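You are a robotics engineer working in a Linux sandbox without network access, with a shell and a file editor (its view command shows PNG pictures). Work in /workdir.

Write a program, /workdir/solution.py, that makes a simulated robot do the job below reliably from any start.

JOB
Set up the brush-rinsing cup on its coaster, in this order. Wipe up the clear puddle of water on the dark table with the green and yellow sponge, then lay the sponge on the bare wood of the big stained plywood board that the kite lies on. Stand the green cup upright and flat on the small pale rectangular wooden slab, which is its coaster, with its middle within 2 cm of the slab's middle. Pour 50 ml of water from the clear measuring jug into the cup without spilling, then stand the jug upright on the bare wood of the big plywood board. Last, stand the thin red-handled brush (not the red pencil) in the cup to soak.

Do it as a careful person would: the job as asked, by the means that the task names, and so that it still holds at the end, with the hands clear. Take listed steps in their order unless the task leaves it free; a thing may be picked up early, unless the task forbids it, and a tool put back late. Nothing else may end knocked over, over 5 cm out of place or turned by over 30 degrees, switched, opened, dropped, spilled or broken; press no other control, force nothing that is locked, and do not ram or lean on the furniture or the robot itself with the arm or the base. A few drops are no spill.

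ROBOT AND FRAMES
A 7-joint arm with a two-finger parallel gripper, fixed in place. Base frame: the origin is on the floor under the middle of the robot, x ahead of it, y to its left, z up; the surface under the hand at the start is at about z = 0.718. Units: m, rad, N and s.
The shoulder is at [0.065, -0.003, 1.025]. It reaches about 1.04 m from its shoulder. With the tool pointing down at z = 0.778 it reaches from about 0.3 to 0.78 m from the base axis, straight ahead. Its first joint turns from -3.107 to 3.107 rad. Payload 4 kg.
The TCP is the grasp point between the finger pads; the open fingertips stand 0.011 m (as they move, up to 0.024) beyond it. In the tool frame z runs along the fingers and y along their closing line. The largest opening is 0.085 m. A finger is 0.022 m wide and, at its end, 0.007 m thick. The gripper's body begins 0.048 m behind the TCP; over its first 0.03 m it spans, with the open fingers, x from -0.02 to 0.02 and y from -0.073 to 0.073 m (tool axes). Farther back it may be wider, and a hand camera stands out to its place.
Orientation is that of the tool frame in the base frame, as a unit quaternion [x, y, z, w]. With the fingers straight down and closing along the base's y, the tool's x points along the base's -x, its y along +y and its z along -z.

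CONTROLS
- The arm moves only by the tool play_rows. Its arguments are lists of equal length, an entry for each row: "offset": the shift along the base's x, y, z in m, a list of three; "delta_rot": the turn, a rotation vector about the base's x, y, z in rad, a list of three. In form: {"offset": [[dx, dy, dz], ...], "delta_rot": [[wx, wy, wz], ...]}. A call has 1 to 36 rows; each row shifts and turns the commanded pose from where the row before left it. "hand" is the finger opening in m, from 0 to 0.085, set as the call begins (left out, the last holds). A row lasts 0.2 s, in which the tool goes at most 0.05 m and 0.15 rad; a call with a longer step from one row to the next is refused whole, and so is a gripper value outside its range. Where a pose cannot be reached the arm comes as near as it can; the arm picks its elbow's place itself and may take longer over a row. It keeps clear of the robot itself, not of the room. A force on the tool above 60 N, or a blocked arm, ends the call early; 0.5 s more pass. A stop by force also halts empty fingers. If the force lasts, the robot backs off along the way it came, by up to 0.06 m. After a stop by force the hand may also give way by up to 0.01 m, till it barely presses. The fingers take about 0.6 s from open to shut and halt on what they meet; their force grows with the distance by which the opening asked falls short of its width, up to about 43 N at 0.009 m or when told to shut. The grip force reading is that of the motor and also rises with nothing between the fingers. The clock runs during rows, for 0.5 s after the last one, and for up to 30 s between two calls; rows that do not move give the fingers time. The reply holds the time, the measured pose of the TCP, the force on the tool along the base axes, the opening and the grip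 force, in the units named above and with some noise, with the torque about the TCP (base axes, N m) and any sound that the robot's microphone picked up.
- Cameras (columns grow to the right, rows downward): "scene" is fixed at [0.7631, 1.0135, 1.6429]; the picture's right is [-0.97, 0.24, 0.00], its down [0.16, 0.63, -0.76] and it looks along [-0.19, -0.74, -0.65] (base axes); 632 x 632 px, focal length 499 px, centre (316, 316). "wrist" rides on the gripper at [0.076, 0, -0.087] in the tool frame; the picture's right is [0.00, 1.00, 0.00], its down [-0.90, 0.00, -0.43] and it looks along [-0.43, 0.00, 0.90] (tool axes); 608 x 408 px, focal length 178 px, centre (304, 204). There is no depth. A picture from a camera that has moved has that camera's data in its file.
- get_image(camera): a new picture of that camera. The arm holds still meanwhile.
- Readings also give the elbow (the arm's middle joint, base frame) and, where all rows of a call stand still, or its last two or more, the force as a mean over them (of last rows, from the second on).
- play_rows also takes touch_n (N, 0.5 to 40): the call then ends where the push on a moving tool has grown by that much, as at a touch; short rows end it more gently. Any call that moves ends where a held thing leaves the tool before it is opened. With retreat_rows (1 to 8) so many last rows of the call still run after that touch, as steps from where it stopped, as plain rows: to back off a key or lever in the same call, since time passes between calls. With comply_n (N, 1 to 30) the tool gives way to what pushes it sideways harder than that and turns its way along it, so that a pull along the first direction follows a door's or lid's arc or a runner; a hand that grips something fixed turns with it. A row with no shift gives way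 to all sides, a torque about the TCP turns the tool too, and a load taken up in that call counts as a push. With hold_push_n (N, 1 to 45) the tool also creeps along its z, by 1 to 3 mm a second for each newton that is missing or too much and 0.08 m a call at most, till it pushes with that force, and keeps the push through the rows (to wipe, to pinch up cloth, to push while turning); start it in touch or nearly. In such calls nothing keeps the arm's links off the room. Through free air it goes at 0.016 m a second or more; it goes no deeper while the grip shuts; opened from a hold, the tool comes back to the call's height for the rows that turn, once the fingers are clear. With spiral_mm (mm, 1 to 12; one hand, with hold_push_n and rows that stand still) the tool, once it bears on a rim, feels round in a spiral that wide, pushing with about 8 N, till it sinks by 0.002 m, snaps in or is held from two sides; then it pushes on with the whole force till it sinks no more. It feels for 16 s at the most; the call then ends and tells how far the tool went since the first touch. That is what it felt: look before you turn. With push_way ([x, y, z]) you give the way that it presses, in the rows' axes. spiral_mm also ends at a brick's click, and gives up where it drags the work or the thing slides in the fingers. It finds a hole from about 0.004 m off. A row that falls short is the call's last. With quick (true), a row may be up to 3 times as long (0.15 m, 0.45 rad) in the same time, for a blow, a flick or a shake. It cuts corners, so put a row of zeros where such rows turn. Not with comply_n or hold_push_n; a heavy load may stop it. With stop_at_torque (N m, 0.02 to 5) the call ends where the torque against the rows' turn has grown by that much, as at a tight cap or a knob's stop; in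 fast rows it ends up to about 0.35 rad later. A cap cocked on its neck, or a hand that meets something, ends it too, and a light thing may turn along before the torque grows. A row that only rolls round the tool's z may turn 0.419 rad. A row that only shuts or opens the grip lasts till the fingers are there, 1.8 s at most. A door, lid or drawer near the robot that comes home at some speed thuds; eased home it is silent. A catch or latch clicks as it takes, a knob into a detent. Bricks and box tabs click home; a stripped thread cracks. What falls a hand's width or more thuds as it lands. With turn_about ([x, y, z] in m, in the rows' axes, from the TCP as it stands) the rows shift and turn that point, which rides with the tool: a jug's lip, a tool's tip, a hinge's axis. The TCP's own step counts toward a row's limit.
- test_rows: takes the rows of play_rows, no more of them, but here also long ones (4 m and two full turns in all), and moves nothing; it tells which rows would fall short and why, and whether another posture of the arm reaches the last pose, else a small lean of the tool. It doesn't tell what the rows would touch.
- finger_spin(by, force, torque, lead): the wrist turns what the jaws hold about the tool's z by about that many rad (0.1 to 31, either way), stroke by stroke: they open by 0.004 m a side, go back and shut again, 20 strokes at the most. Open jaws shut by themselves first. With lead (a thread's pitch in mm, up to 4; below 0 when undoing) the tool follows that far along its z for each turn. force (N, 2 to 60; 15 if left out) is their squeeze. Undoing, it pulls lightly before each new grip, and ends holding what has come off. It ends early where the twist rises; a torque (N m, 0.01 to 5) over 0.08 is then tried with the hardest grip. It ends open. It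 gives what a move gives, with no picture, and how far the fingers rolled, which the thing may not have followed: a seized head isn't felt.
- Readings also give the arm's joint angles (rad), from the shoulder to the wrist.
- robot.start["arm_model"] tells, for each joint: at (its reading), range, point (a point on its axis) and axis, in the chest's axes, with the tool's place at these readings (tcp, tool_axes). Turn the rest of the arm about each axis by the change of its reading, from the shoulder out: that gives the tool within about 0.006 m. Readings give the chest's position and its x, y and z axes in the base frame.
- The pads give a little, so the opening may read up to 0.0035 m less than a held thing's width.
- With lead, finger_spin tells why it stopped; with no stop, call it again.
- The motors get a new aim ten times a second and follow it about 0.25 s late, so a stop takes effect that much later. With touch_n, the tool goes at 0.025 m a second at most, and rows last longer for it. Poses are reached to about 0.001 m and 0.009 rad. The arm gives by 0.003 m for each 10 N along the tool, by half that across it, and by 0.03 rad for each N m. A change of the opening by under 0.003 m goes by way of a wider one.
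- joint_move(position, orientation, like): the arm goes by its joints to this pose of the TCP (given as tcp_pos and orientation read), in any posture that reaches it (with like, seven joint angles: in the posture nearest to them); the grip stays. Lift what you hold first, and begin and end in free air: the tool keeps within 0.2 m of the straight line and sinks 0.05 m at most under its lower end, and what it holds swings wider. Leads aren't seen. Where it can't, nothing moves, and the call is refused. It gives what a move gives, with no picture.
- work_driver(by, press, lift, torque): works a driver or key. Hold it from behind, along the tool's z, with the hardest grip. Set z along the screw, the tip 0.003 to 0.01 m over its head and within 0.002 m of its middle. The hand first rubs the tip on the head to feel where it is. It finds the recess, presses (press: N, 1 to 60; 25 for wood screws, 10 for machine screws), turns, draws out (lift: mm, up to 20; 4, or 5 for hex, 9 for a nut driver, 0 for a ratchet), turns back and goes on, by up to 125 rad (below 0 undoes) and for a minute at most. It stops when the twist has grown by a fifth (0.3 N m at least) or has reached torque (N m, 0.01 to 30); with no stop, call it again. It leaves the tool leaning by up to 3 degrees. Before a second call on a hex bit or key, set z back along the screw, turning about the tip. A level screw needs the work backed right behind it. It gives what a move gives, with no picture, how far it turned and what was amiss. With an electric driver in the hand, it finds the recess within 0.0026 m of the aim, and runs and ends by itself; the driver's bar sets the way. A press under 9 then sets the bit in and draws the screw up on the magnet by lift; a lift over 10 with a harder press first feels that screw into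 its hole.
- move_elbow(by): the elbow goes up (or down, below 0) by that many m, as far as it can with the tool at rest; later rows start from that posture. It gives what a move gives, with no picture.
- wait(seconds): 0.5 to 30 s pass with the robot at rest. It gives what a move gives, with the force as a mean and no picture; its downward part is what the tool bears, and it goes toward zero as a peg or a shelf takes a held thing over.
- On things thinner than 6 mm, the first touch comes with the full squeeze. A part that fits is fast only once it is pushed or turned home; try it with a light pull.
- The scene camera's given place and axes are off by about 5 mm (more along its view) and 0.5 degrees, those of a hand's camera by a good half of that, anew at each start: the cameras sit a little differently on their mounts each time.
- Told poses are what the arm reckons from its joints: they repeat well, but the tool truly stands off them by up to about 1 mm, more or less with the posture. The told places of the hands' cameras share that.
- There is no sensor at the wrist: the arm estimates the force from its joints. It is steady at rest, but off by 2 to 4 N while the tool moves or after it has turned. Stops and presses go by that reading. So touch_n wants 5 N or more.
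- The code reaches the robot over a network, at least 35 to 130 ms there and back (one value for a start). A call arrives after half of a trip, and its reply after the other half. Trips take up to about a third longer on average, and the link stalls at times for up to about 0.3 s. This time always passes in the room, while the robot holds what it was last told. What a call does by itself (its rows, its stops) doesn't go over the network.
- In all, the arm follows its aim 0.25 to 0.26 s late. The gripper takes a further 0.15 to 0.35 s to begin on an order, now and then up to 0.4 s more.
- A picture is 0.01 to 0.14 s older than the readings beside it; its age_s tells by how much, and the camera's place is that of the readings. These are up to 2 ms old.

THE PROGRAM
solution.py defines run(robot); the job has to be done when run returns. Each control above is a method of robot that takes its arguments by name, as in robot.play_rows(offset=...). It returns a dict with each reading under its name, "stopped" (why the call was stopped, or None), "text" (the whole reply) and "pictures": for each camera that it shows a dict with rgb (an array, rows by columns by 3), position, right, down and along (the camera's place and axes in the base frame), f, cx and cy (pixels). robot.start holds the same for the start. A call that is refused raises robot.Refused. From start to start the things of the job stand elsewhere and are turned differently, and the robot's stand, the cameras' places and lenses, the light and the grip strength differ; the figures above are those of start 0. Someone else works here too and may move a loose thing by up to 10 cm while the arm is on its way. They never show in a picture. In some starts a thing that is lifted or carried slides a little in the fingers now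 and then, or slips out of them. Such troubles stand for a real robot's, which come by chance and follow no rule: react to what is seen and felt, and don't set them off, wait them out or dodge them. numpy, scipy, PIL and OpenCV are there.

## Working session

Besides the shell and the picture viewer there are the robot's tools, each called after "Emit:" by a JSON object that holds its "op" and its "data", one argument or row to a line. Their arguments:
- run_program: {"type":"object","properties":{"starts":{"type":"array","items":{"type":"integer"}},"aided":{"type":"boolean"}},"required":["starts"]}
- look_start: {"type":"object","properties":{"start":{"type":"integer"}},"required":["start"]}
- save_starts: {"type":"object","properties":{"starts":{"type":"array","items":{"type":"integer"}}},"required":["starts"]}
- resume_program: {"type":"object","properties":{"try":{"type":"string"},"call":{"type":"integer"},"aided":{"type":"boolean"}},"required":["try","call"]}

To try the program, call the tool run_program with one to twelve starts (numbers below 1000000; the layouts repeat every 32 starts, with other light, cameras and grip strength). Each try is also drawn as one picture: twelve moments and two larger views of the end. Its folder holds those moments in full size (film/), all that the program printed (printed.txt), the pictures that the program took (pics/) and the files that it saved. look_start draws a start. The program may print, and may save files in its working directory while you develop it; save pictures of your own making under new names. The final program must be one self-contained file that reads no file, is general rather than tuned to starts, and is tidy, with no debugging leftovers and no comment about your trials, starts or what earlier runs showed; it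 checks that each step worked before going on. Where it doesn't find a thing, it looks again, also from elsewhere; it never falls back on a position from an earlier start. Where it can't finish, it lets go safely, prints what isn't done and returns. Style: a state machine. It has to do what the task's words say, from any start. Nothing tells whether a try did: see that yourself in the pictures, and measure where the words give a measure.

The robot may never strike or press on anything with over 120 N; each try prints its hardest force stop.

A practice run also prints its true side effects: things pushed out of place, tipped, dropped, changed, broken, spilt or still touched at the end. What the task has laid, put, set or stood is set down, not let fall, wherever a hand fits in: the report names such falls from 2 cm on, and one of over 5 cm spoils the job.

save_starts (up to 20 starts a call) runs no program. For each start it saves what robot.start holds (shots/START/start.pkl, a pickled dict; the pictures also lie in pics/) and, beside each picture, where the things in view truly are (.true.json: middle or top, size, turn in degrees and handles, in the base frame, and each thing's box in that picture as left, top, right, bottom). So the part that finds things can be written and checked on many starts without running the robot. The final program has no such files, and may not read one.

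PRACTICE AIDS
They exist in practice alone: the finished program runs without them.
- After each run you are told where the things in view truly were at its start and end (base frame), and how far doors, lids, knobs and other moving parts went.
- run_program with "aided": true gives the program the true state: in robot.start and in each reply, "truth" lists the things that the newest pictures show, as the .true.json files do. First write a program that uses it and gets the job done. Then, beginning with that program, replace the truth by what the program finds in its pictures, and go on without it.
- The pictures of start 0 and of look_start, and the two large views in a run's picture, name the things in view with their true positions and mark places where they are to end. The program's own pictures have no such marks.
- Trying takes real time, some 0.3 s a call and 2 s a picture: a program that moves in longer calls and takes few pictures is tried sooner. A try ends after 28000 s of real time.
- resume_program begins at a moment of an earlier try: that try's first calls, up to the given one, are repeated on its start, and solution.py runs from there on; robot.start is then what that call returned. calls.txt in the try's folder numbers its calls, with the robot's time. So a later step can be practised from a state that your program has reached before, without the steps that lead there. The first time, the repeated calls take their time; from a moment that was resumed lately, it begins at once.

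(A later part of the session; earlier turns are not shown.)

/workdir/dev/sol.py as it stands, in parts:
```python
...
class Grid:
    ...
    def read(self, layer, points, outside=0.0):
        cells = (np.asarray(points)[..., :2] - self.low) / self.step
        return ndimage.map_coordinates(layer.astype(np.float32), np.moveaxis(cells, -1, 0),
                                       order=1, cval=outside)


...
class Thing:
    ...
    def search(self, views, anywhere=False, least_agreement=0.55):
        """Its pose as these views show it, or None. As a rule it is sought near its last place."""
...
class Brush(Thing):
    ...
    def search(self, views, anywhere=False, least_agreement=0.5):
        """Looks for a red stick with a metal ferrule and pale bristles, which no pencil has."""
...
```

```bash
cd /workdir/dev; cat > g1.py <<'EOF'
import re,sys
for r in sys.argv[1:]:
    L=open(f'/workdir/runs/{r}/log.txt').read(); L=L[L.index('== POUR'):L.index('== STAND_JUG')]; o=[]
    for l in L.splitlines():
        m=re.search(r' g (\S+) (\S+)',l)
        if m: o.append(str(round(float(m[1])*1e4)))
        m=re.match(r'jug in hand \[.*?, .*?, (.*?)\] \[.*?, (.*?), (.*?)\]',l)
        if m: o.append('J(%d,%d,%g)'%tuple(float(x)+0 for x in m.groups()))
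        m=re.match(r'CONTENT .* poured (\S+)',l)
        if m: o.append('='+m[1]+'\n   ')
        if 'RECOVER' in l: break
    print(r,' '.join(o))
EOF
python g1.py 027_start60 027_start53 022_start41 023_start44 022_start35 022_start39 027_start58
```

```text
027_start60 43 J(0,-2,0) 43 43 J(0,-2,0) =0.0
    43 43 43 43 43 43 43 J(0,0,0) =14.1
    36 36 36 32 32 32 32 J(10,4,0) =14.0
    32 32 32 32 32 32 32 J(16,4,-1.5) =21.5
    32 32 32 32 32 32 32 J(16,2,0) =36.4
    32 32 32 32 32 32 32 J(22,4,-1.5) =35.8
   
027_start53 44 44 J(0,0,0) 39 39 J(2,0,0) =0.0
    36 36 36 36 36 36 36 J(2,0,0) =24.6
    36 36 36 31 31 31 31 J(4,2,0) =43.6
    31 31 31 31 31 31 31 J(6,2,0) =46.1
    31
022_start41 33 33 J(2,-2,0) 33 33 J(8,2,1.5) =0.0
    33 33 33 33 33 33 33 J(12,2,0) =22.5
    33 33 33 33 33 33 33 J(18,2,0) =40.3
    33 33 33 33 33 33 33 J(18,2,0) =58.6
    33
023_start44 39 J(2,-2,0) 39 39 J(2,-2,0) =0.0
    33 33 33 33 33 33 33 J(4,0,0) =0.1
    33 33 33 33 33 33 33 J(4,2,1.5) =18.2
    33 33 33 33 33 33 33 J(8,2,0) =33.1
    33 33 33 33 33 33 33 J(6,0,0) =37.9
    33 33 33 33 33 33 33 J(12,2,0) =38.0
    33 33 33 33 33 33 33 J(12,2,0) =37.9
    33 33 33 33 33 33 33 J(12,2,0) =37.9
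    33 33 33 33 33 33 33 J(18,2,0) =41.3
    33 33 33 33 33 33 33 J(18,2,0) =41.5
    33 33 33 33 33 33 33 J(18,2,0) =44.2
    33 33 33 33 33 33 33 J(18,2,0) =44.7
    33 33 33 33 33 33 33 J(22,2,0) =44.9
    33 33 33 33 33 33 27 J(24,2,0) =44.7
    33 33 33 33 33
022_start35 40 J(2,0,0) 40 40 J(2,0,0) =0.0
    32 32 32 32 32 32 32 J(4,2,-1.5) =13.7
    32 32 32 32 32 32 32 J(4,2,-1.5) =29.4
    32 32 32 32 32 32 32 J(10,2,-1.5) =46.5
    32 32 32 32 32 32 32 J(12,2,-1.5) =46.5
    32 32 32 32 32 32 32 J(12,2,-1.5) =51.3
    32
022_start39 32 J(2,0,-1.5) 32 32 J(2,0,-1.5) =0.0
    32 32 32 32 32 32 32 J(8,2,-1.5) =22.7
    32 32 32 32 32 32 32 J(12,2,-1.5) =27.8
    32 32 32 32 32 32 32 J(12,2,-1.5) =36.7
    32 32 32 32 32 32 32 J(12,2,-1.5) =44.2
    32 32 28 32 32 32 32 J(12,2,-1.5) =51.1
    32
027_start58 44 J(0,0,-1.5) 44 44 J(0,-2,-1.5) =0.0
    44 44 44 44 44 44 44 J(0,0,-1.5) =15.1
    44 44 44 44 44 44 44 J(0,0,-1.5) =27.4
    44 44 44 39 39 39 39 J(0,4,-1.5) =44.1
    39 39 39 39 39 39 39 J(0,6,-1.5) =44.3
    39 39 39 39 39 39 39 J(0,6,-1.5) =44.0
    39 39 39 39 39 39 39 J(0,6,0) =43.9
    39 39 39 39 39 39 39 J(0,8,0) =48.7
    39
```

```bash
cd /workdir/dev; wc -l parts/*.py; cat parts/60_job.py
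```

```text
   19 parts/00_head.py
   13 parts/05_const.py
   20 parts/07_dbg.py
   94 parts/10_geometry.py
  214 parts/20_camera.py
   81 parts/22_edges.py
  485 parts/30_things.py
  215 parts/40_arm.py
  245 parts/50_hand.py
  748 parts/60_job.py
 2134 total

# ---------------------------------------------------------------- plans

def rim_grip(degrees_from_spout, camera_side, height, lean=0.0):
    """A pinch on the jug's wall. Held by its narrow handle, the jug twists in a weak grip."""
    return (standing([0, 0], 0, np.radians(degrees_from_spout))
            @ Pose([0.0497, 0, 0], turn([0, 0.06, 0]))
            @ Pose([0, 0, height], tool_axes(camera_side * np.pi / 2, lean)))


SPONGE_GRIPS = [(abs(lean) + 2 * abs(cant),
                 Pose([0, 0, Sponge.HEIGHT + 0.001], tool_axes(yaw, lean) @ turn([cant, 0, 0])))
                for yaw in (0, np.pi) for lean in (0, 0.2, -0.2, 0.4, -0.4)
                for cant in (0, 0.15, -0.15)]
RIM_GRIPS = [rim_grip(place, side, 0.135, lean) for lean in (0, 0.35, -0.35) for side in (1, -1)
             for place in (-135, -100, -65, 65, 100, 135)]
POURING_GRIPS = [(0, rim_grip(-150 * side, side, 0.118)) for side in (1, -1)]
SOAKING_GRIPS = [(5 * abs(back - 0.13) + 0.5 * (0.45 - lean),
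                  Pose([-back, 0, -0.003], tool_axes(0, lean)) @ Pose(-PAD_CORNER))
                 for back in (0.115, 0.13, 0.145) for lean in (0.45, 0.25, 0.05)]
SHIFTING_GRIPS = [(5 * abs(back - 0.11) + abs(lean),
                   Pose([-back, 0, -0.003], tool_axes(yaw, lean))
                   @ Pose(-PAD_CORNER * [np.sign(lean), 1, 1]))
                  for back in np.arange(0.05, 0.165, 0.015) for yaw in (0, np.pi)
                  for lean in (0, 0.25, -0.25, 0.5, -0.5)]
STAND_OFF = Pose([0, 0, -0.075])
ALL_ROUND = np.radians(np.arange(-180, 180, 10))


def plan_grasp(hand, thing, grips, opening, pose=None, dearest=np.inf):
    """Of (cost, grip) pairs, the tool's pose for the one that suits best; or None."""
    options = []
    for cost, grip in grips:
        grasp = (pose or thing.pose) @ grip
        ready = grasp @ STAND_OFF
        descent = [ready.raised_to(z) for z in np.arange(hand.OVER_ALL, ready.p[2], -0.06)]
        options.append((cost + 0.03 * hand.arm.pose.gap_to(grasp)[1],
                        [grasp, grasp.shifted(0.04 * UP), grasp.shifted(0.1 * UP), ready, *descent]))
    poses = hand.easiest(options, hand.spheres(opening), thing, dearest=dearest)
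    return poses and poses[0]


def plan_setting(hand, spot, z, yaws):
    """The tool's pose that has the held thing upright at a spot, turned as suits best."""
    options = []
    for yaw in yaws:
        goal = hand.carrying(standing(spot, z, yaw))
        options.append((0.1 * hand.arm.pose.gap_to(goal)[1],
                        [goal.shifted(0.04 * UP), goal.shifted(0.1 * UP), goal, goal @ STAND_OFF]))
    poses = hand.easiest(options, hand.spheres(WIDEST), from_here=True)
    if poses is None:
        raise Trouble(f"the hand can't set the {hand.held.name} down there")
    return poses[2]


def free_places(hand, ground, thing, yaws, near=None):
    """Poses on the bare table with room for a thing, the nearest first."""
    obstacles, middle = hand.obstacles(thing), thing.shape.mean(0)
    near = thing.middle() if near is None else near
    for shift in sorted(patch(*[np.arange(-0.24, 0.25, 0.04)] * 2, 0), key=np.linalg.norm):
        for yaw in yaws:
            pose = standing(near + shift - turn(yaw * UP) @ middle,
                            TABLE_Z - thing.shape[:, 2].min(), yaw)
            points = pose(thing.surface)
            if (ground.grid.read(ground.table, points).min() > 0.5
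                    and obstacles.query(points)[0].min() > 0.02):
                yield pose


def plan_jug_turn(hand, ground, jug):
    """A grip on the rim, and the poses through which the jug goes till it is easy to take."""
    def passage(target, swing):
        start = jug.pose.shifted(0.035 * UP)
        there = Pose(target.p + 0.035 * UP, start.R)
        slide = np.linspace(0, 1, int(apart(start.p, there.p) / 0.03) + 2)
        return ([start.toward(there, share) for share in slide]
                + [there @ Pose([0, 0, 0], turn(angle * UP))
                   for angle in np.linspace(0, swing, int(abs(swing) / 0.25) + 2)])

    pivot, outward = hand.kinematics.pivot, hand.outward(jug.pose.p)
    handy = pivot + np.clip(apart(jug.pose.p, pivot), 0.5, 0.62) * heading(outward)
    yaws = sorted(outward + np.array([-0.7, 0, 0.7]), key=lambda yaw: abs(wrap(yaw - jug.pose.yaw)))
    for dearest in (0.5, 1.5):
        for target in itertools.islice(free_places(hand, ground, jug, yaws, handy), 30):
            if not plan_grasp(hand, jug, POURING_GRIPS, 0.035, target, dearest=0.4):
                continue
            short = wrap(target.yaw - jug.pose.yaw)
            for swing in (short, short - np.copysign(2 * np.pi, short)):
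                way = passage(target, swing)
                if hand.obstacles(jug).query([pose(jug.surface) for pose in way[1:]])[0].min() < 0.01:
                    continue
                options = [(0.2 * abs(grip.R[2, 0]),
                            [jug.pose @ grip @ STAND_OFF] + [p @ grip for p in [jug.pose, *way, target]]
                            + [target @ grip @ STAND_OFF]) for grip in RIM_GRIPS]
                poses = hand.easiest(options, hand.spheres(0.035), jug, dearest=dearest)
                if poses:
                    return jug.pose.inverse() @ poses[1], way + [target]
    raise Trouble("there is no way to turn the jug")


def plan_strokes(hand, slab, wet, margin):
    """Tool poses that lead the held sponge over these wet places, past the things round them."""
    sponge, obstacles = hand.held, hand.obstacles(slab)
    grid = Grid(wet.min(0) - 0.045, wet.max(0) + 0.045, 0.004)
    centres = grid.points(TABLE_Z).reshape(-1, 3)
    outline = rectangle(Sponge.LENGTH, Sponge.WIDTH, 0)
    wet = wet[::len(wet) // 300 + 1]
    scored = []
    for yaw in ALL_ROUND:
        flat = standing([0, 0], 0, yaw)
        tool = hand.carrying(flat)
        joints = hand.kinematics.solve(tool.shifted(centres.mean(0)))
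        if joints is None:
            continue
        spheres = hand.spheres(hand.arm.gap, sponge, hand.hold)
        free = centres[slab.distance(centres[:, None] + flat(outline)).min(1) > margin]
        distance = obstacles.query(free[:, None] + tool(spheres[:, :3]), distance_upper_bound=0.07)[0]
        free = free[(distance - spheres[:, 3]).min(1) > 0.003]
        if len(free):
            local = np.abs((wet - free[:, None, :2]) @ flat.R[:2, :2])
            depth = np.minimum(([Sponge.LENGTH / 2, Sponge.WIDTH / 2] - local).min(-1), 0.012)
            merit = (100 * depth.max(0).mean() + 20 * depth.max(0).min()
                     - 0.02 * hand.arm.pose.gap_to(tool)[1] - 0.3 * hand.kinematics.strain(joints[None]))
            scored.append((merit, (tool, free, depth)))
    if not scored:
        raise Trouble("the sponge can't get at the water")
    tool, free, depth = best_of(scored)
    DBG("strokes", round(np.degrees(tool.yaw)), depth.max(0).min().round(4))
    return [tool.shifted(p) for p in round_trip(free, depth >= depth.max(0) - 0.002, wet.mean(0))]


def round_trip(places, covers, middle):
    """A tour through neighbouring places, from the middle out and back, that covers all."""
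    stops, left = [], np.ones(covers.shape[1], bool)
    while left.any():
        stops.append(np.argmax(covers[:, left].sum(1) - np.hypot(*(places[:, :2] - middle).T)))
        left &= ~covers[stops[-1]]
    tree, home = cKDTree(places), places[stops[0]]
    ring = sorted(stops[1:], key=lambda stop: bearing(places[stop] - home))
    links, tour = tree.sparse_distance_matrix(tree, 0.0095).tocsr(), stops[:1]
    for stop in [*ring, *ring[:1], *tree.query(home + circle(0.008, 0, 4))[1], stops[0]]:
        onward = csgraph.dijkstra(links, indices=stop, return_predecessors=True)[1]
        while onward[tour[-1]] >= 0:
            tour.append(onward[tour[-1]])
    return places[tour]


class Pouring:
    """The jug's poses at the cup, from upright to pouring, on the side that suits the arm."""

    RESTING, READY, STEEPEST = np.radians([22, 58, 86])
    TILTS = np.radians([0, 22, 40, 55, 70, 90])
    LIP_SETBACKS = [0.07, 0.04, 0.02, 0.009, 0.006, 0.006]
    LIP_HEIGHTS = [0.125, 0.135, 0.08, 0.042, 0.02, 0.014]

    def __init__(self, hand, cup):
        self.hand, self.cup, self.last_pose = hand, cup, None
        options = []
        for self.yaw in ALL_ROUND:
            poses = [self.at(tilt) for tilt in np.linspace(0, self.STEEPEST, 7)]
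            options.append((0.05 * hand.arm.pose.gap_to(poses[0])[1]
                            + 0.2 * apart(hand.arm.pose.p, poses[0].p), poses))
        spheres = hand.spheres(hand.arm.gap, hand.held, hand.hold)
        poses = hand.easiest(options, spheres, cup, from_here=True)
        if poses is None:
            raise Trouble("the arm can't tip the jug over the cup")
        self.yaw = (poses[0] @ hand.hold).yaw
        DBG("pouring", np.degrees(self.yaw).round())

    def at(self, tilt):
        R = turn(self.yaw * UP) @ turn([0, tilt, 0])
        lip = (self.cup.pose.p + (Cup.HEIGHT + np.interp(tilt, self.TILTS, self.LIP_HEIGHTS)) * UP
               - np.interp(tilt, self.TILTS, self.LIP_SETBACKS) * heading(self.yaw))
        return self.hand.carrying(Pose(lip - R @ Jug.LIP, R))

    def tip_to(self, tilt, spin=0.22):
        arm = self.hand.arm
        tilts = np.linspace((arm.pose @ self.hand.hold).tilt, tilt, 9)[1:]
        arm.move([self.at(step) for step in tilts], speed=0.07, spin=spin)

    def pour_at(self, tilt):
        """Tips the jug this far, lets the water run off, and tips it back."""
        arm = self.hand.arm
        try:
            self.tip_to(tilt, spin=0.06)
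            arm.wait(3.0)
            self.last_pose = arm.pose
        finally:
            self.tip_to(self.READY, spin=0.12)
        arm.wait(1.0)

    def last_tilt(self):
        """The tilt of the last pour, had the jug then sat in the fingers as it does now."""
        return (self.last_pose @ self.hand.hold).tilt if self.last_pose else self.STEEPEST


class Dosing:
    """Keeps count of the millilitres poured, and tells how far to tip the jug next."""

    DOSE, TOLERANCE, LARGEST_STEP = 50.0, 4.0, 20.0
    ML_PER_RAD = np.degrees(13.5)
    FIRST_TILT, NEW_GRIP, SLIDE = np.radians([69.8, 2, 0.6])

    def __init__(self):
        self.first_content, self.poured, self.tilt, self.stalls = None, 0.0, None, 0

    def note(self, content):
        if self.tilt is None:
            self.first_content = content
        else:
            before, self.poured = self.poured, content - self.first_content
            self.stalls = self.stalls + 1 if self.poured < before + 1.5 else 0
        DBG("CONTENT", round(content, 1), "poured", round(self.poured, 1), "after", self.tilt and np.degrees(self.tilt).round(2))

    def is_done(self):
        return self.poured > self.DOSE - self.TOLERANCE

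    def doubt_tilt(self, by):
        """Once the jug sits otherwise in the fingers, the same tilt may be a steeper one."""
        if self.tilt is not None:
            self.tilt -= by

    def next_tilt(self, last_at_most):
        if self.tilt is None:
            self.tilt = self.FIRST_TILT
        else:
            step = min(self.DOSE - self.poured + 3.5 * min(self.stalls, 2), self.LARGEST_STEP)
            self.tilt = min(min(self.tilt, last_at_most) + step / self.ML_PER_RAD, Pouring.STEEPEST)
        return self.tilt


# ---------------------------------------------------------------- the job

class State(enum.Enum):
    SURVEY = "look the table over"
    TAKE_SPONGE = "take the sponge"
    WIPE = "wipe up the puddle"
    LAY_SPONGE = "lay the sponge on the board"
    TAKE_CUP = "take the cup"
    STAND_CUP = "stand the cup on its coaster"
    TAKE_JUG = "take the jug"
    TURN_JUG = "bring the jug within easy reach"
    POUR = "pour 50 ml into the cup"
    STAND_JUG = "stand the jug on the board"
    TAKE_BRUSH = "take the brush"
    SHIFT_BRUSH = "lay the brush where it is at hand"
    SOAK_BRUSH = "stand the brush in the cup"
    INSPECT = "look the work over"
    PUT_BACK = "put down what the hand holds"
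    RECOVER = "get clear"
    GIVE_UP = "let go safely"
    END = "end"


class Job:
    """The state machine. Each state is a method of that name, which returns the next state."""

    MOST_VISITS = 8
    LOOKOUTS = [(0.36, 0.50, 0.4, 0.2), (0.33, 0.22, 0.0, 0.15), (0.33, -0.10, 0.0, 0.15),
                (0.50, 0.40, 0.6, 0.3), (0.57, 0.12, 0.0, 0.3)]

    def __init__(self, robot):
        self.arm = Arm(robot)
        self.slab, self.jug, self.brush = Slab(), Jug(), Brush()
        self.cup, self.sponge = Cup(self.slab), Sponge(self.slab)
        self.things = [self.slab, self.cup, self.jug, self.sponge, self.brush]
        self.hand, self.ground = Hand(self.arm, self.things), Ground()
        self.steps = {State.WIPE: (self.sponge, State.TAKE_SPONGE),
                      State.LAY_SPONGE: (self.sponge, State.TAKE_SPONGE),
                      State.STAND_CUP: (self.cup, State.TAKE_CUP),
                      State.POUR: (self.jug, State.TAKE_JUG),
                      State.STAND_JUG: (self.jug, State.TAKE_JUG),
                      State.SOAK_BRUSH: (self.brush, State.TAKE_BRUSH)}
        self.done, self.visits = set(), collections.Counter()
        self.puddle, self.passes, self.doubted_place = None, 0, np.zeros(3)
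        self.dosing = Dosing()

    def run(self):
        state = State.SURVEY
        while state is not State.END:
            self.visits[state] += 1
            if self.visits[state] > self.MOST_VISITS:
                state = State.GIVE_UP
            DBG("==", state.name, self.arm.reading["t"])
            try:
                state = getattr(self, state.name.lower())()
            except Exception as trouble:
                print(f"Could not {state.value}: {trouble}")
                state = State.END if state is State.GIVE_UP else State.RECOVER
        undone = [step.value for step in self.steps if step not in self.done]
        print("Not done: " + "; ".join(undone) if undone else "The job is done.")

    def next_state(self):
        if self.puddle is None:
            return State.SURVEY
        for step, (thing, taking) in self.steps.items():
            if step not in self.done:
                if self.hand.held is thing:
                    return step
                return State.PUT_BACK if self.hand.held else taking
        return State.INSPECT

    def finish(self, step, holds=True):
        """Notes whether a step's result holds, and goes on with the first one that doesn't."""
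        (self.done.add if holds else self.done.discard)(step)
        return self.next_state()

    # ------------------------------------------------------------ looking

    def search(self, thing, views, **options):
< truncated lines 323-431 >
...stay in one place")

    def make_sure_of(self, thing, grasp):
        if self.has_moved(thing, self.arm.look()):
            self.arm.move([grasp @ STAND_OFF], speed=0.06)
            raise Trouble(f"the {thing.name} is no longer before the fingers")

    def enclose(self, thing, grasp):
        if not self.arm.follow([grasp], speed=0.025, touch_n=8):
            self.arm.move([grasp @ STAND_OFF], speed=0.06)
            raise Trouble("the fingers met something")
        self.make_sure_of(thing, grasp)

    def set_down(self, goal, opening, tolerance=0.02):
        """Lowers the held thing until it rests, and lets go if that is where it should rest."""
        if self.hand.touch_down(goal) > tolerance:
            self.hand.lift(0.04)
            raise Trouble(f"the {self.hand.held.name} came to bear too high up")
        self.arm.play([self.arm.pose.shifted(0.001 * UP)])
        self.hand.let_go(opening, 0.075)

    def put_back(self):
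        hand, thing, place = self.hand, self.hand.held, self.hand.taken_at
        if hand.obstacles(self.slab).query(place(thing.surface))[0].min() < 0.005:
            place = next(free_places(hand, self.ground, thing, [place.yaw]), place)
        for _ in range(2):
            above = hand.carrying(place).shifted(0.07 * UP)
            hand.go(above, above.p[2])
            with contextlib.suppress(Trouble):
                hand.check_hold()
        hand.touch_down(hand.carrying(place))
        hand.let_go(min(self.arm.gap + 0.03, WIDEST), 0.075)
        for thing in self.slab, self.cup:
            self.locate(thing)
        return self.next_state()

    def recover(self):
        hand = self.hand
        self.arm.wait(0.5)
        if hand.held and hand.feels_load():
            return State.PUT_BACK
        if hand.held:
            print(f"The {hand.held.name} has left the fingers.")
        if hand.held or self.arm.pose.p[2] < Hand.OVER_ALL:
            hand.let_go(min(self.arm.gap + 0.025, WIDEST), 0.04)
        return self.next_state()

    def give_up(self):
        if self.hand.held and self.hand.feels_load():
            self.put_back()
        self.hand.let_go(min(self.arm.gap + 0.025, WIDEST), 0.04)
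        self.hand.rise()
        return State.END

    # ------------------------------------------------------------ sponge

    def take_sponge(self):
        self.locate(self.sponge)
        self.enclose(self.sponge, self.close_in(self.sponge, SPONGE_GRIPS, WIDEST))
        self.hand.shut_on(self.sponge, 0.74 * Sponge.WIDTH, (0.65 * Sponge.WIDTH, Sponge.WIDTH))
        self.hand.lift(0.035)
        self.hand.check_hold()
        return self.next_state()

    def water_left(self):
        """The places of the puddle that two new pictures show wet, and their area."""
        hand, middle = self.hand, self.puddle.mean(0)
        points = np.c_[self.puddle, np.full(len(self.puddle), TABLE_Z)][::10]
        views = []
        for _ in range(2):
            views.append(hand.look_at(points, self.arm.pose.R, self.skimming_height(),
                                      [self.slab], views[0] if views else None))
            hand.check_hold(views[-1])
            self.notice_moves(views[-1])
        grid = Grid.around(middle, 0.12, 0.001)
        patches = find_water([hand.unblocked(view) for view in views], grid, 1e-5)
        near = [p for p in patches if cKDTree(self.puddle).query(p.mean(0))[0] < 0.035]
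        DBG("water", [(len(p), p.mean(0).round(3).tolist()) for p in near])
        wet = np.vstack(near + [np.empty((0, 2))])
        return wet, len(wet) * grid.step ** 2

    def skimming_height(self):
        """The tool's height that has the held thing a little above the table."""
        return self.hand.carrying(standing([0, 0], TABLE_Z + 0.035)).p[2]

    def wipe(self):
        wet, area = self.water_left()
        if self.passes and area < (0.4e-4 if self.passes < 4 else 3e-4):
            return self.finish(State.WIPE)
        if not self.passes:
            wet = np.vstack([wet, self.puddle])
        strokes = plan_strokes(self.hand, self.slab, wet, 0.001 - 0.002 * min(self.passes, 3))
        self.hand.go(strokes[0].shifted(0.025 * UP), self.skimming_height())
        height = self.hand.touch_down(strokes[0])
        self.arm.wait(1.5)
        self.arm.move([pose.shifted(height * UP) for pose in strokes], speed=0.025)
        self.passes += 1
        self.hand.lift(0.035)
        return State.WIPE

    def lay_sponge(self):
        hand, ground, sponge = self.hand, self.ground, self.sponge

        def choose():
            taken = [(thing.middle(), 0.09) for thing in hand.others()]
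            if State.STAND_JUG not in self.done:
                taken.append((ground.board_spot([]), 0.1))
            spot = ground.board_spot(taken)
            return spot, plan_setting(hand, spot, BOARD_Z, ALL_ROUND)

        spot, goal = choose()
        view = hand.look_at(circle(0.055, 0) + at_height(spot, BOARD_Z), goal.R,
                            self.skimming_height() + 0.01)
        hand.check_hold(view)
        ground.map_board(hand.unblocked(view))
        spot, goal = choose()
        hand.go(goal.shifted(0.025 * UP), self.skimming_height() + 0.01)
        self.set_down(goal, WIDEST)
        self.locate(sponge)
        return self.finish(State.LAY_SPONGE, ground.is_on_board(sponge))

    # ------------------------------------------------------------ cup

    def take_cup(self):
        def grips(lean):
            sideways = wrap(2 * bearing(cup.pose.p - slab.pose.p) - np.pi) / 2
            return [(0.1 * abs(wrap(yaw - sideways)),
                     Pose([0, 0, Cup.HEIGHT - 0.018], tool_axes(yaw, lean))) for yaw in ALL_ROUND]

        def suits_both_ends(lean):
            return all(plan_grasp(self.hand, cup, grips(lean), WIDEST, place, dearest=1.1)
                       for place in (cup.pose, cup.resting(slab.pose.p)))

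        cup, slab = self.cup, self.slab
        self.locate(slab)
        self.locate(cup)
        lean = next(filter(suits_both_ends, (0, 0.25, -0.25)), 0)
        DBG("cup lean", lean)
        self.enclose(cup, self.close_in(cup, grips(lean), WIDEST))
        self.hand.shut_on(cup, 0.069, (0.072, 0.082))
        self.hand.lift(0.03)
        self.hand.check_hold()
        return self.next_state()

    def stand_cup(self):
        hand, slab, level = self.hand, self.slab, TABLE_Z + Slab.HEIGHT
        top = slab.pose(rectangle(0.9 * Slab.LENGTH, 0.9 * Slab.WIDTH, Slab.HEIGHT))
        goal = plan_setting(hand, slab.pose.p, level, ALL_ROUND)
        hand.go(goal.shifted(0.022 * UP), self.skimming_height())
        view = self.arm.look()
        hand.check_hold(view)
        if not slab.looks_right([hand.unblocked(view, slab)], slab.pose):
            wider = top + 0.6 * (top - top.mean(0))
            if not self.sight(slab, hand.look_at(wider, goal.R, self.skimming_height(), self.things)):
                raise Trouble("the slab is not where it was")
            if apart(slab.pose.p, top.mean(0)) > 0.005:
                return State.STAND_CUP
        goal = hand.carrying(standing(slab.pose.p, level, (self.arm.pose @ hand.hold).yaw))
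        hand.go(goal.shifted(0.022 * UP), self.skimming_height())
        self.set_down(goal, WIDEST)
        return self.finish(State.STAND_CUP, self.cup_is_centred(self.locate(self.cup), 0.012))

    def cup_is_centred(self, view, within=0.018):
        self.sight(self.slab, view)
        DBG("cup off centre", apart(self.cup.pose.p, self.slab.pose.p))
        return apart(self.cup.pose.p, self.slab.pose.p) < within

    # ------------------------------------------------------------ jug

    def take_jug(self):
        self.locate(self.jug)
        if not plan_grasp(self.hand, self.jug, POURING_GRIPS, 0.035, dearest=0.75):
            return State.TURN_JUG
        self.enclose(self.jug, self.close_in(self.jug, POURING_GRIPS, 0.035))
        self.hand.shut_on(self.jug, 0.0, (0.002, 0.012))
        self.hand.lift(0.03)
        self.hand.check_hold()
        return self.next_state()

    def turn_jug(self):
        hand, planned_for = self.hand, self.jug.pose
        grip, way = plan_jug_turn(hand, self.ground, self.jug)
        grasp = self.close_in(self.jug, [(0, grip)], 0.035)
        if apart(self.jug.pose.p, planned_for.p) > 0.012:
            self.arm.move([grasp @ STAND_OFF])
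            return State.TAKE_JUG
        self.enclose(self.jug, grasp)
        hand.shut_on(self.jug, 0.0, (-0.002, 0.009))
        hand.lift(0.035)
        self.arm.move([hand.carrying(pose) for pose in way[1:-1]], speed=0.09, spin=0.5)
        self.set_down(hand.carrying(way[-1]), 0.035)
        return State.TAKE_JUG

    def pour(self):
        """Tips the jug a little further each time, and reads the cup's level in between."""
        hand, cup = self.hand, self.cup
        pouring = Pouring(hand, cup)
        hand.go(pouring.at(0), pouring.at(0).p[2])
        hand.check_hold()
        self.dosing.doubt_tilt(Dosing.NEW_GRIP)
        for _ in range(14):
            pouring.tip_to(Pouring.RESTING)
            self.arm.wait(1.0)
            view = self.arm.look()
            if hand.check_hold(view):
                self.dosing.doubt_tilt(Dosing.SLIDE)
            if not self.sight(cup, view):
                raise Trouble("the cup is not where it was")
            if not self.cup_is_centred(view):
                return self.finish(State.STAND_CUP, False)
            self.dosing.note(cup.content(view))
            if self.dosing.is_done():
                print(f"Poured {self.dosing.poured:.0f} ml.")
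                pouring.tip_to(0)
                return self.finish(State.POUR)
            if hand.shift_from(hand.first_hold) > 0.025:
                raise Trouble("the jug has slid too far in the fingers")
            pouring.tip_to(Pouring.READY)
            if not self.has_moved(cup, self.arm.look()):
                pouring.pour_at(self.dosing.next_tilt(pouring.last_tilt()))
        raise Trouble("the water in the cup does not rise as it should")

    def stand_jug(self):
        hand, jug = self.hand, self.jug

        def choose():
            return self.ground.board_spot([(thing.middle(), 0.07) for thing in hand.others()])

        spot = choose()
        goal = plan_setting(hand, spot, BOARD_Z, hand.outward(spot) + np.linspace(-0.6, 0.6, 7))
        hand.go(goal.shifted(0.035 * UP), goal.p[2] + 0.07)
        view = self.arm.look()
        self.notice_moves(view)
        if apart(choose(), spot) > 0.015:
            return State.STAND_JUG
        if hand.check_hold(view):
            goal = hand.carrying(standing(spot, BOARD_Z, (self.arm.pose @ hand.hold).yaw))
            self.arm.move([goal.shifted(0.035 * UP)], **hand.pace)
        self.set_down(goal, 0.035)
        self.locate(jug)
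        return self.finish(State.STAND_JUG, self.ground.is_on_board(jug))

    # ------------------------------------------------------------ brush

    def pinch_brush(self, grips):
        grasp = self.close_in(self.brush, grips, 0.024)
        self.arm.move([grasp.shifted(0.02 * UP)], speed=0.08)
        self.hand.touch_down(grasp)
        self.arm.play([self.arm.pose.shifted(0.0012 * UP)])
        self.make_sure_of(self.brush, grasp)
        self.hand.shut_on(self.brush, 0.0, (0.003, 0.011))
        self.hand.lift(0.03)

    def take_brush(self):
        if not self.cup_is_centred(self.locate(self.cup)):
            return self.finish(State.STAND_CUP, False)
        if self.visits[State.SOAK_BRUSH] and self.brush.stands_in(self.cup, self.views_of_cup()):
            return self.finish(State.SOAK_BRUSH)
        self.locate(self.brush)
        if not plan_grasp(self.hand, self.brush, SOAKING_GRIPS, 0.024, dearest=1.0):
            return State.SHIFT_BRUSH
        self.pinch_brush(SOAKING_GRIPS)
        self.hand.check_hold()
        return self.next_state()

    def shift_brush(self):
        hand, brush = self.hand, self.brush
        self.pinch_brush(SHIFTING_GRIPS)
        yaws = brush.pose.yaw + np.radians([0, 45, -45, 90, -90, 135, -135, 180])
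        for place in free_places(hand, self.ground, brush, yaws):
            goal = hand.carrying(place)
            if (plan_grasp(hand, brush, SOAKING_GRIPS, 0.024, place, dearest=0.6)
                    and hand.easiest([(0, [goal @ STAND_OFF, goal])], hand.spheres(0.024), dearest=1.0)
                    and hand.way_to(goal.shifted(0.025 * UP), self.arm.pose.p[2])):
                hand.go(goal.shifted(0.025 * UP), self.arm.pose.p[2])
                self.set_down(goal, 0.024)
                return State.TAKE_BRUSH
        raise Trouble("no place on the table is free for the brush")

    def soak_brush(self):
        hand, cup = self.hand, self.cup

        def inside(yaw):
            """The tool's pose with the brush leaning in the cup much as it will rest there."""
            tip = cup.pose.p + 0.015 * heading(yaw) + (Cup.FLOOR + 0.004) * UP
            return hand.carrying(Pose(tip, turn(yaw * UP) @ turn([0, np.radians(63), 0])))

        clear = (Cup.HEIGHT + 0.025) * UP
        options = [(0.05 * self.arm.pose.gap_to(goal)[1], [goal.shifted(clear), goal, goal @ STAND_OFF])
                   for goal in map(inside, ALL_ROUND)]
        poses = hand.easiest(options, hand.spheres(0.03), cup, from_here=True)
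        if poses is None:
            raise Trouble("the hand can't get to the cup")
        yaw = (poses[1] @ hand.hold).yaw
        hand.go(poses[0], self.arm.pose.p[2])
        view = self.arm.look()
        hand.check_hold(view)
        if self.has_moved(cup, hand.unblocked(view, *self.things)):
            raise Trouble("the cup is not where it was")
        goal = inside(yaw)
        self.arm.move([goal.shifted(clear)], speed=0.05)
        self.arm.follow([goal], speed=0.025, touch_n=8)
        if (self.arm.pose.p[2] > goal.p[2] + 0.015
                or self.has_moved(cup, hand.unblocked(self.arm.look(), *self.things))):
            hand.lift(0.1)
            raise Trouble("the brush did not get into the cup")
        self.arm.grip(0.012)
        hand.let_go(0.03, 0.075)
        return self.finish(State.SOAK_BRUSH)

    def views_of_cup(self):
        """Two pictures of the cup, from either side."""
        cup, hand = self.cup, self.hand
        aside = 0.07 * heading(hand.outward(cup.pose.p) + np.pi / 2)
        views = [hand.look_down_on(cup.pose.p + side * aside) for side in (1, -1)]
        return views if self.sight(cup, *views) else [self.locate(cup)]

    def inspect(self):
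        views = self.views_of_cup()
        self.finish(State.STAND_CUP, self.cup_is_centred(views[0]))
        self.finish(State.SOAK_BRUSH, self.brush.stands_in(self.cup, views))
        for step, thing in (State.STAND_JUG, self.jug), (State.LAY_SPONGE, self.sponge):
            self.locate(thing)
            self.finish(step, self.ground.is_on_board(thing))
        state = self.next_state()
        return State.END if state is State.INSPECT else state


def run(robot):
    Job(robot).run()
```

```bash
cd /workdir/dev; sed -n 318,435p parts/60_job.py
```

```text
        return pose is not None

    def notice_moves(self, view):
        """Follows the things that someone has moved, as far as this view shows them well."""
        for thing in self.hand.others():
            if view.covers(thing.body()) > 0.3:
                pose = self.search(thing, [view], least_agreement=0.7)
                if pose and view.covers(pose(thing.shape)) > 0.9 and apart(pose.p, thing.pose.p) > 0.015:
                    print(f"The {thing.name} is no longer where it was.")
                    thing.pose = pose

    def has_moved(self, thing, view):
        """Whether a last look casts doubt on a thing's place. No place is doubted twice."""
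        if thing.seems_unmoved(view) or apart(thing.pose.p, self.doubted_place) < 0.004:
            return False
        self.doubted_place = thing.pose.p
        return True

    def lookouts(self):
        """Pictures from all over the table, from other places each time round."""
        wander = self.visits[State.RECOVER]
        for x, y, yaw, lean in self.LOOKOUTS:
            shift = 0.03 * min(wander, 1) * heading(2.4 * wander)
            self.hand.travel(Pose([x, y, TABLE_Z + 0.32] + shift,
                                  tool_axes(yaw + 0.3 * np.sin(2 * wander), lean)))
            yield self.arm.look()

    def locate(self, thing):
        """Finds a thing anew: from above its last place, from higher up, then from all over."""
        def views():
            if thing.pose is not None:
                for roll, higher in (0, 0), (0.9, 0.08), (-0.9, 0.08):
                    yield self.hand.look_down_on(thing.middle(), roll, higher), False
            for view in self.lookouts():
                yield view, True

        expected = thing.pose
        for view, anywhere in views():
            self.notice_moves(view)
            if self.sight(thing, view, anywhere=anywhere):
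                if not anywhere and apart(thing.pose.p, expected.p) < 0.04:
                    return view
                view = self.hand.look_down_on(thing.middle())
                if self.sight(thing, view):
                    return view
        raise Trouble(f"the {thing.name} is not to be found")

    def survey(self):
        self.arm.gains = np.ones(3)
        views = list(self.lookouts())
        self.arm.gains = colour_gains(views)
        for view in views:
            view.rgb *= self.arm.gains.astype(np.float32)
        for thing in self.slab, self.cup:
            if not any(self.sight(thing, view) for view in views):
                raise Trouble(f"the {thing.name} is not to be found")
        between = (self.slab.pose.p + self.cup.pose.p) / 2
        close_views = [self.hand.look_down_on(between, roll, -0.045) for roll in (-2.0, -0.5, 1.2)]
        self.arm.mount = fit_mount(views + close_views, [self.slab, self.cup])
        for thing in self.things:
            if not self.sight(thing, *views, *close_views) and thing is not self.brush:
                self.locate(thing)
        for view in views:
            self.ground.map_board(self.hand.unblocked(view))
        self.ground.board_spot([])
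        views += close_views
        clear_views = [self.hand.unblocked(view) for view in views]
        puddles = find_water(clear_views, Grid(AREA_LOW, AREA_HIGH, 0.002), 0.0018)
        if not puddles:
            raise Trouble("the puddle is not to be found")
        self.puddle = puddles[0]
        DBG("puddle", len(self.puddle), self.puddle.mean(0))
        self.ground.map_table(views, clear_views, self.puddle)
        self.hand.clutter = cKDTree(self.ground.clutter())
        return self.next_state()

    # ------------------------------------------------------------ taking and setting down

    def close_in(self, thing, grips, opening):
        """Brings the open fingers before a thing, and starts over if it is moved meanwhile.

        Returns the tool's pose for the grip.
        """
        def plan():
            grasp = plan_grasp(self.hand, thing, grips, opening)
            if grasp is None:
                raise Trouble(f"the hand can't get at the {thing.name}")
            return grasp

        grasp, confirmed = plan(), False
        for _ in range(4):
            self.hand.approach(grasp @ STAND_OFF, opening)
            in_sight = self.sight(thing, self.arm.look()) or confirmed
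            if not in_sight:
                self.locate(thing)
            planned, grasp = grasp, plan()
            confirmed = planned.is_near(grasp, 0.012, 0.2)
            if in_sight and confirmed:
                self.arm.move([grasp @ Pose([0, 0, -0.045])], speed=0.08)
                self.make_sure_of(thing, grasp)
                return grasp
        raise Trouble(f"the {thing.name} does not stay in one place")

    def make_sure_of(self, thing, grasp):
        if self.has_moved(thing, self.arm.look()):
            self.arm.move([grasp @ STAND_OFF], speed=0.06)
            raise Trouble(f"the {thing.name} is no longer before the fingers")

    def enclose(self, thing, grasp):
        if not self.arm.follow([grasp], speed=0.025, touch_n=8):
            self.arm.move([grasp @ STAND_OFF], speed=0.06)
            raise Trouble("the fingers met something")
        self.make_sure_of(thing, grasp)

    def set_down(self, goal, opening, tolerance=0.02):
        """Lowers the held thing until it rests, and lets go if that is where it should rest."""
        if self.hand.touch_down(goal) > tolerance:
            self.hand.lift(0.04)
```

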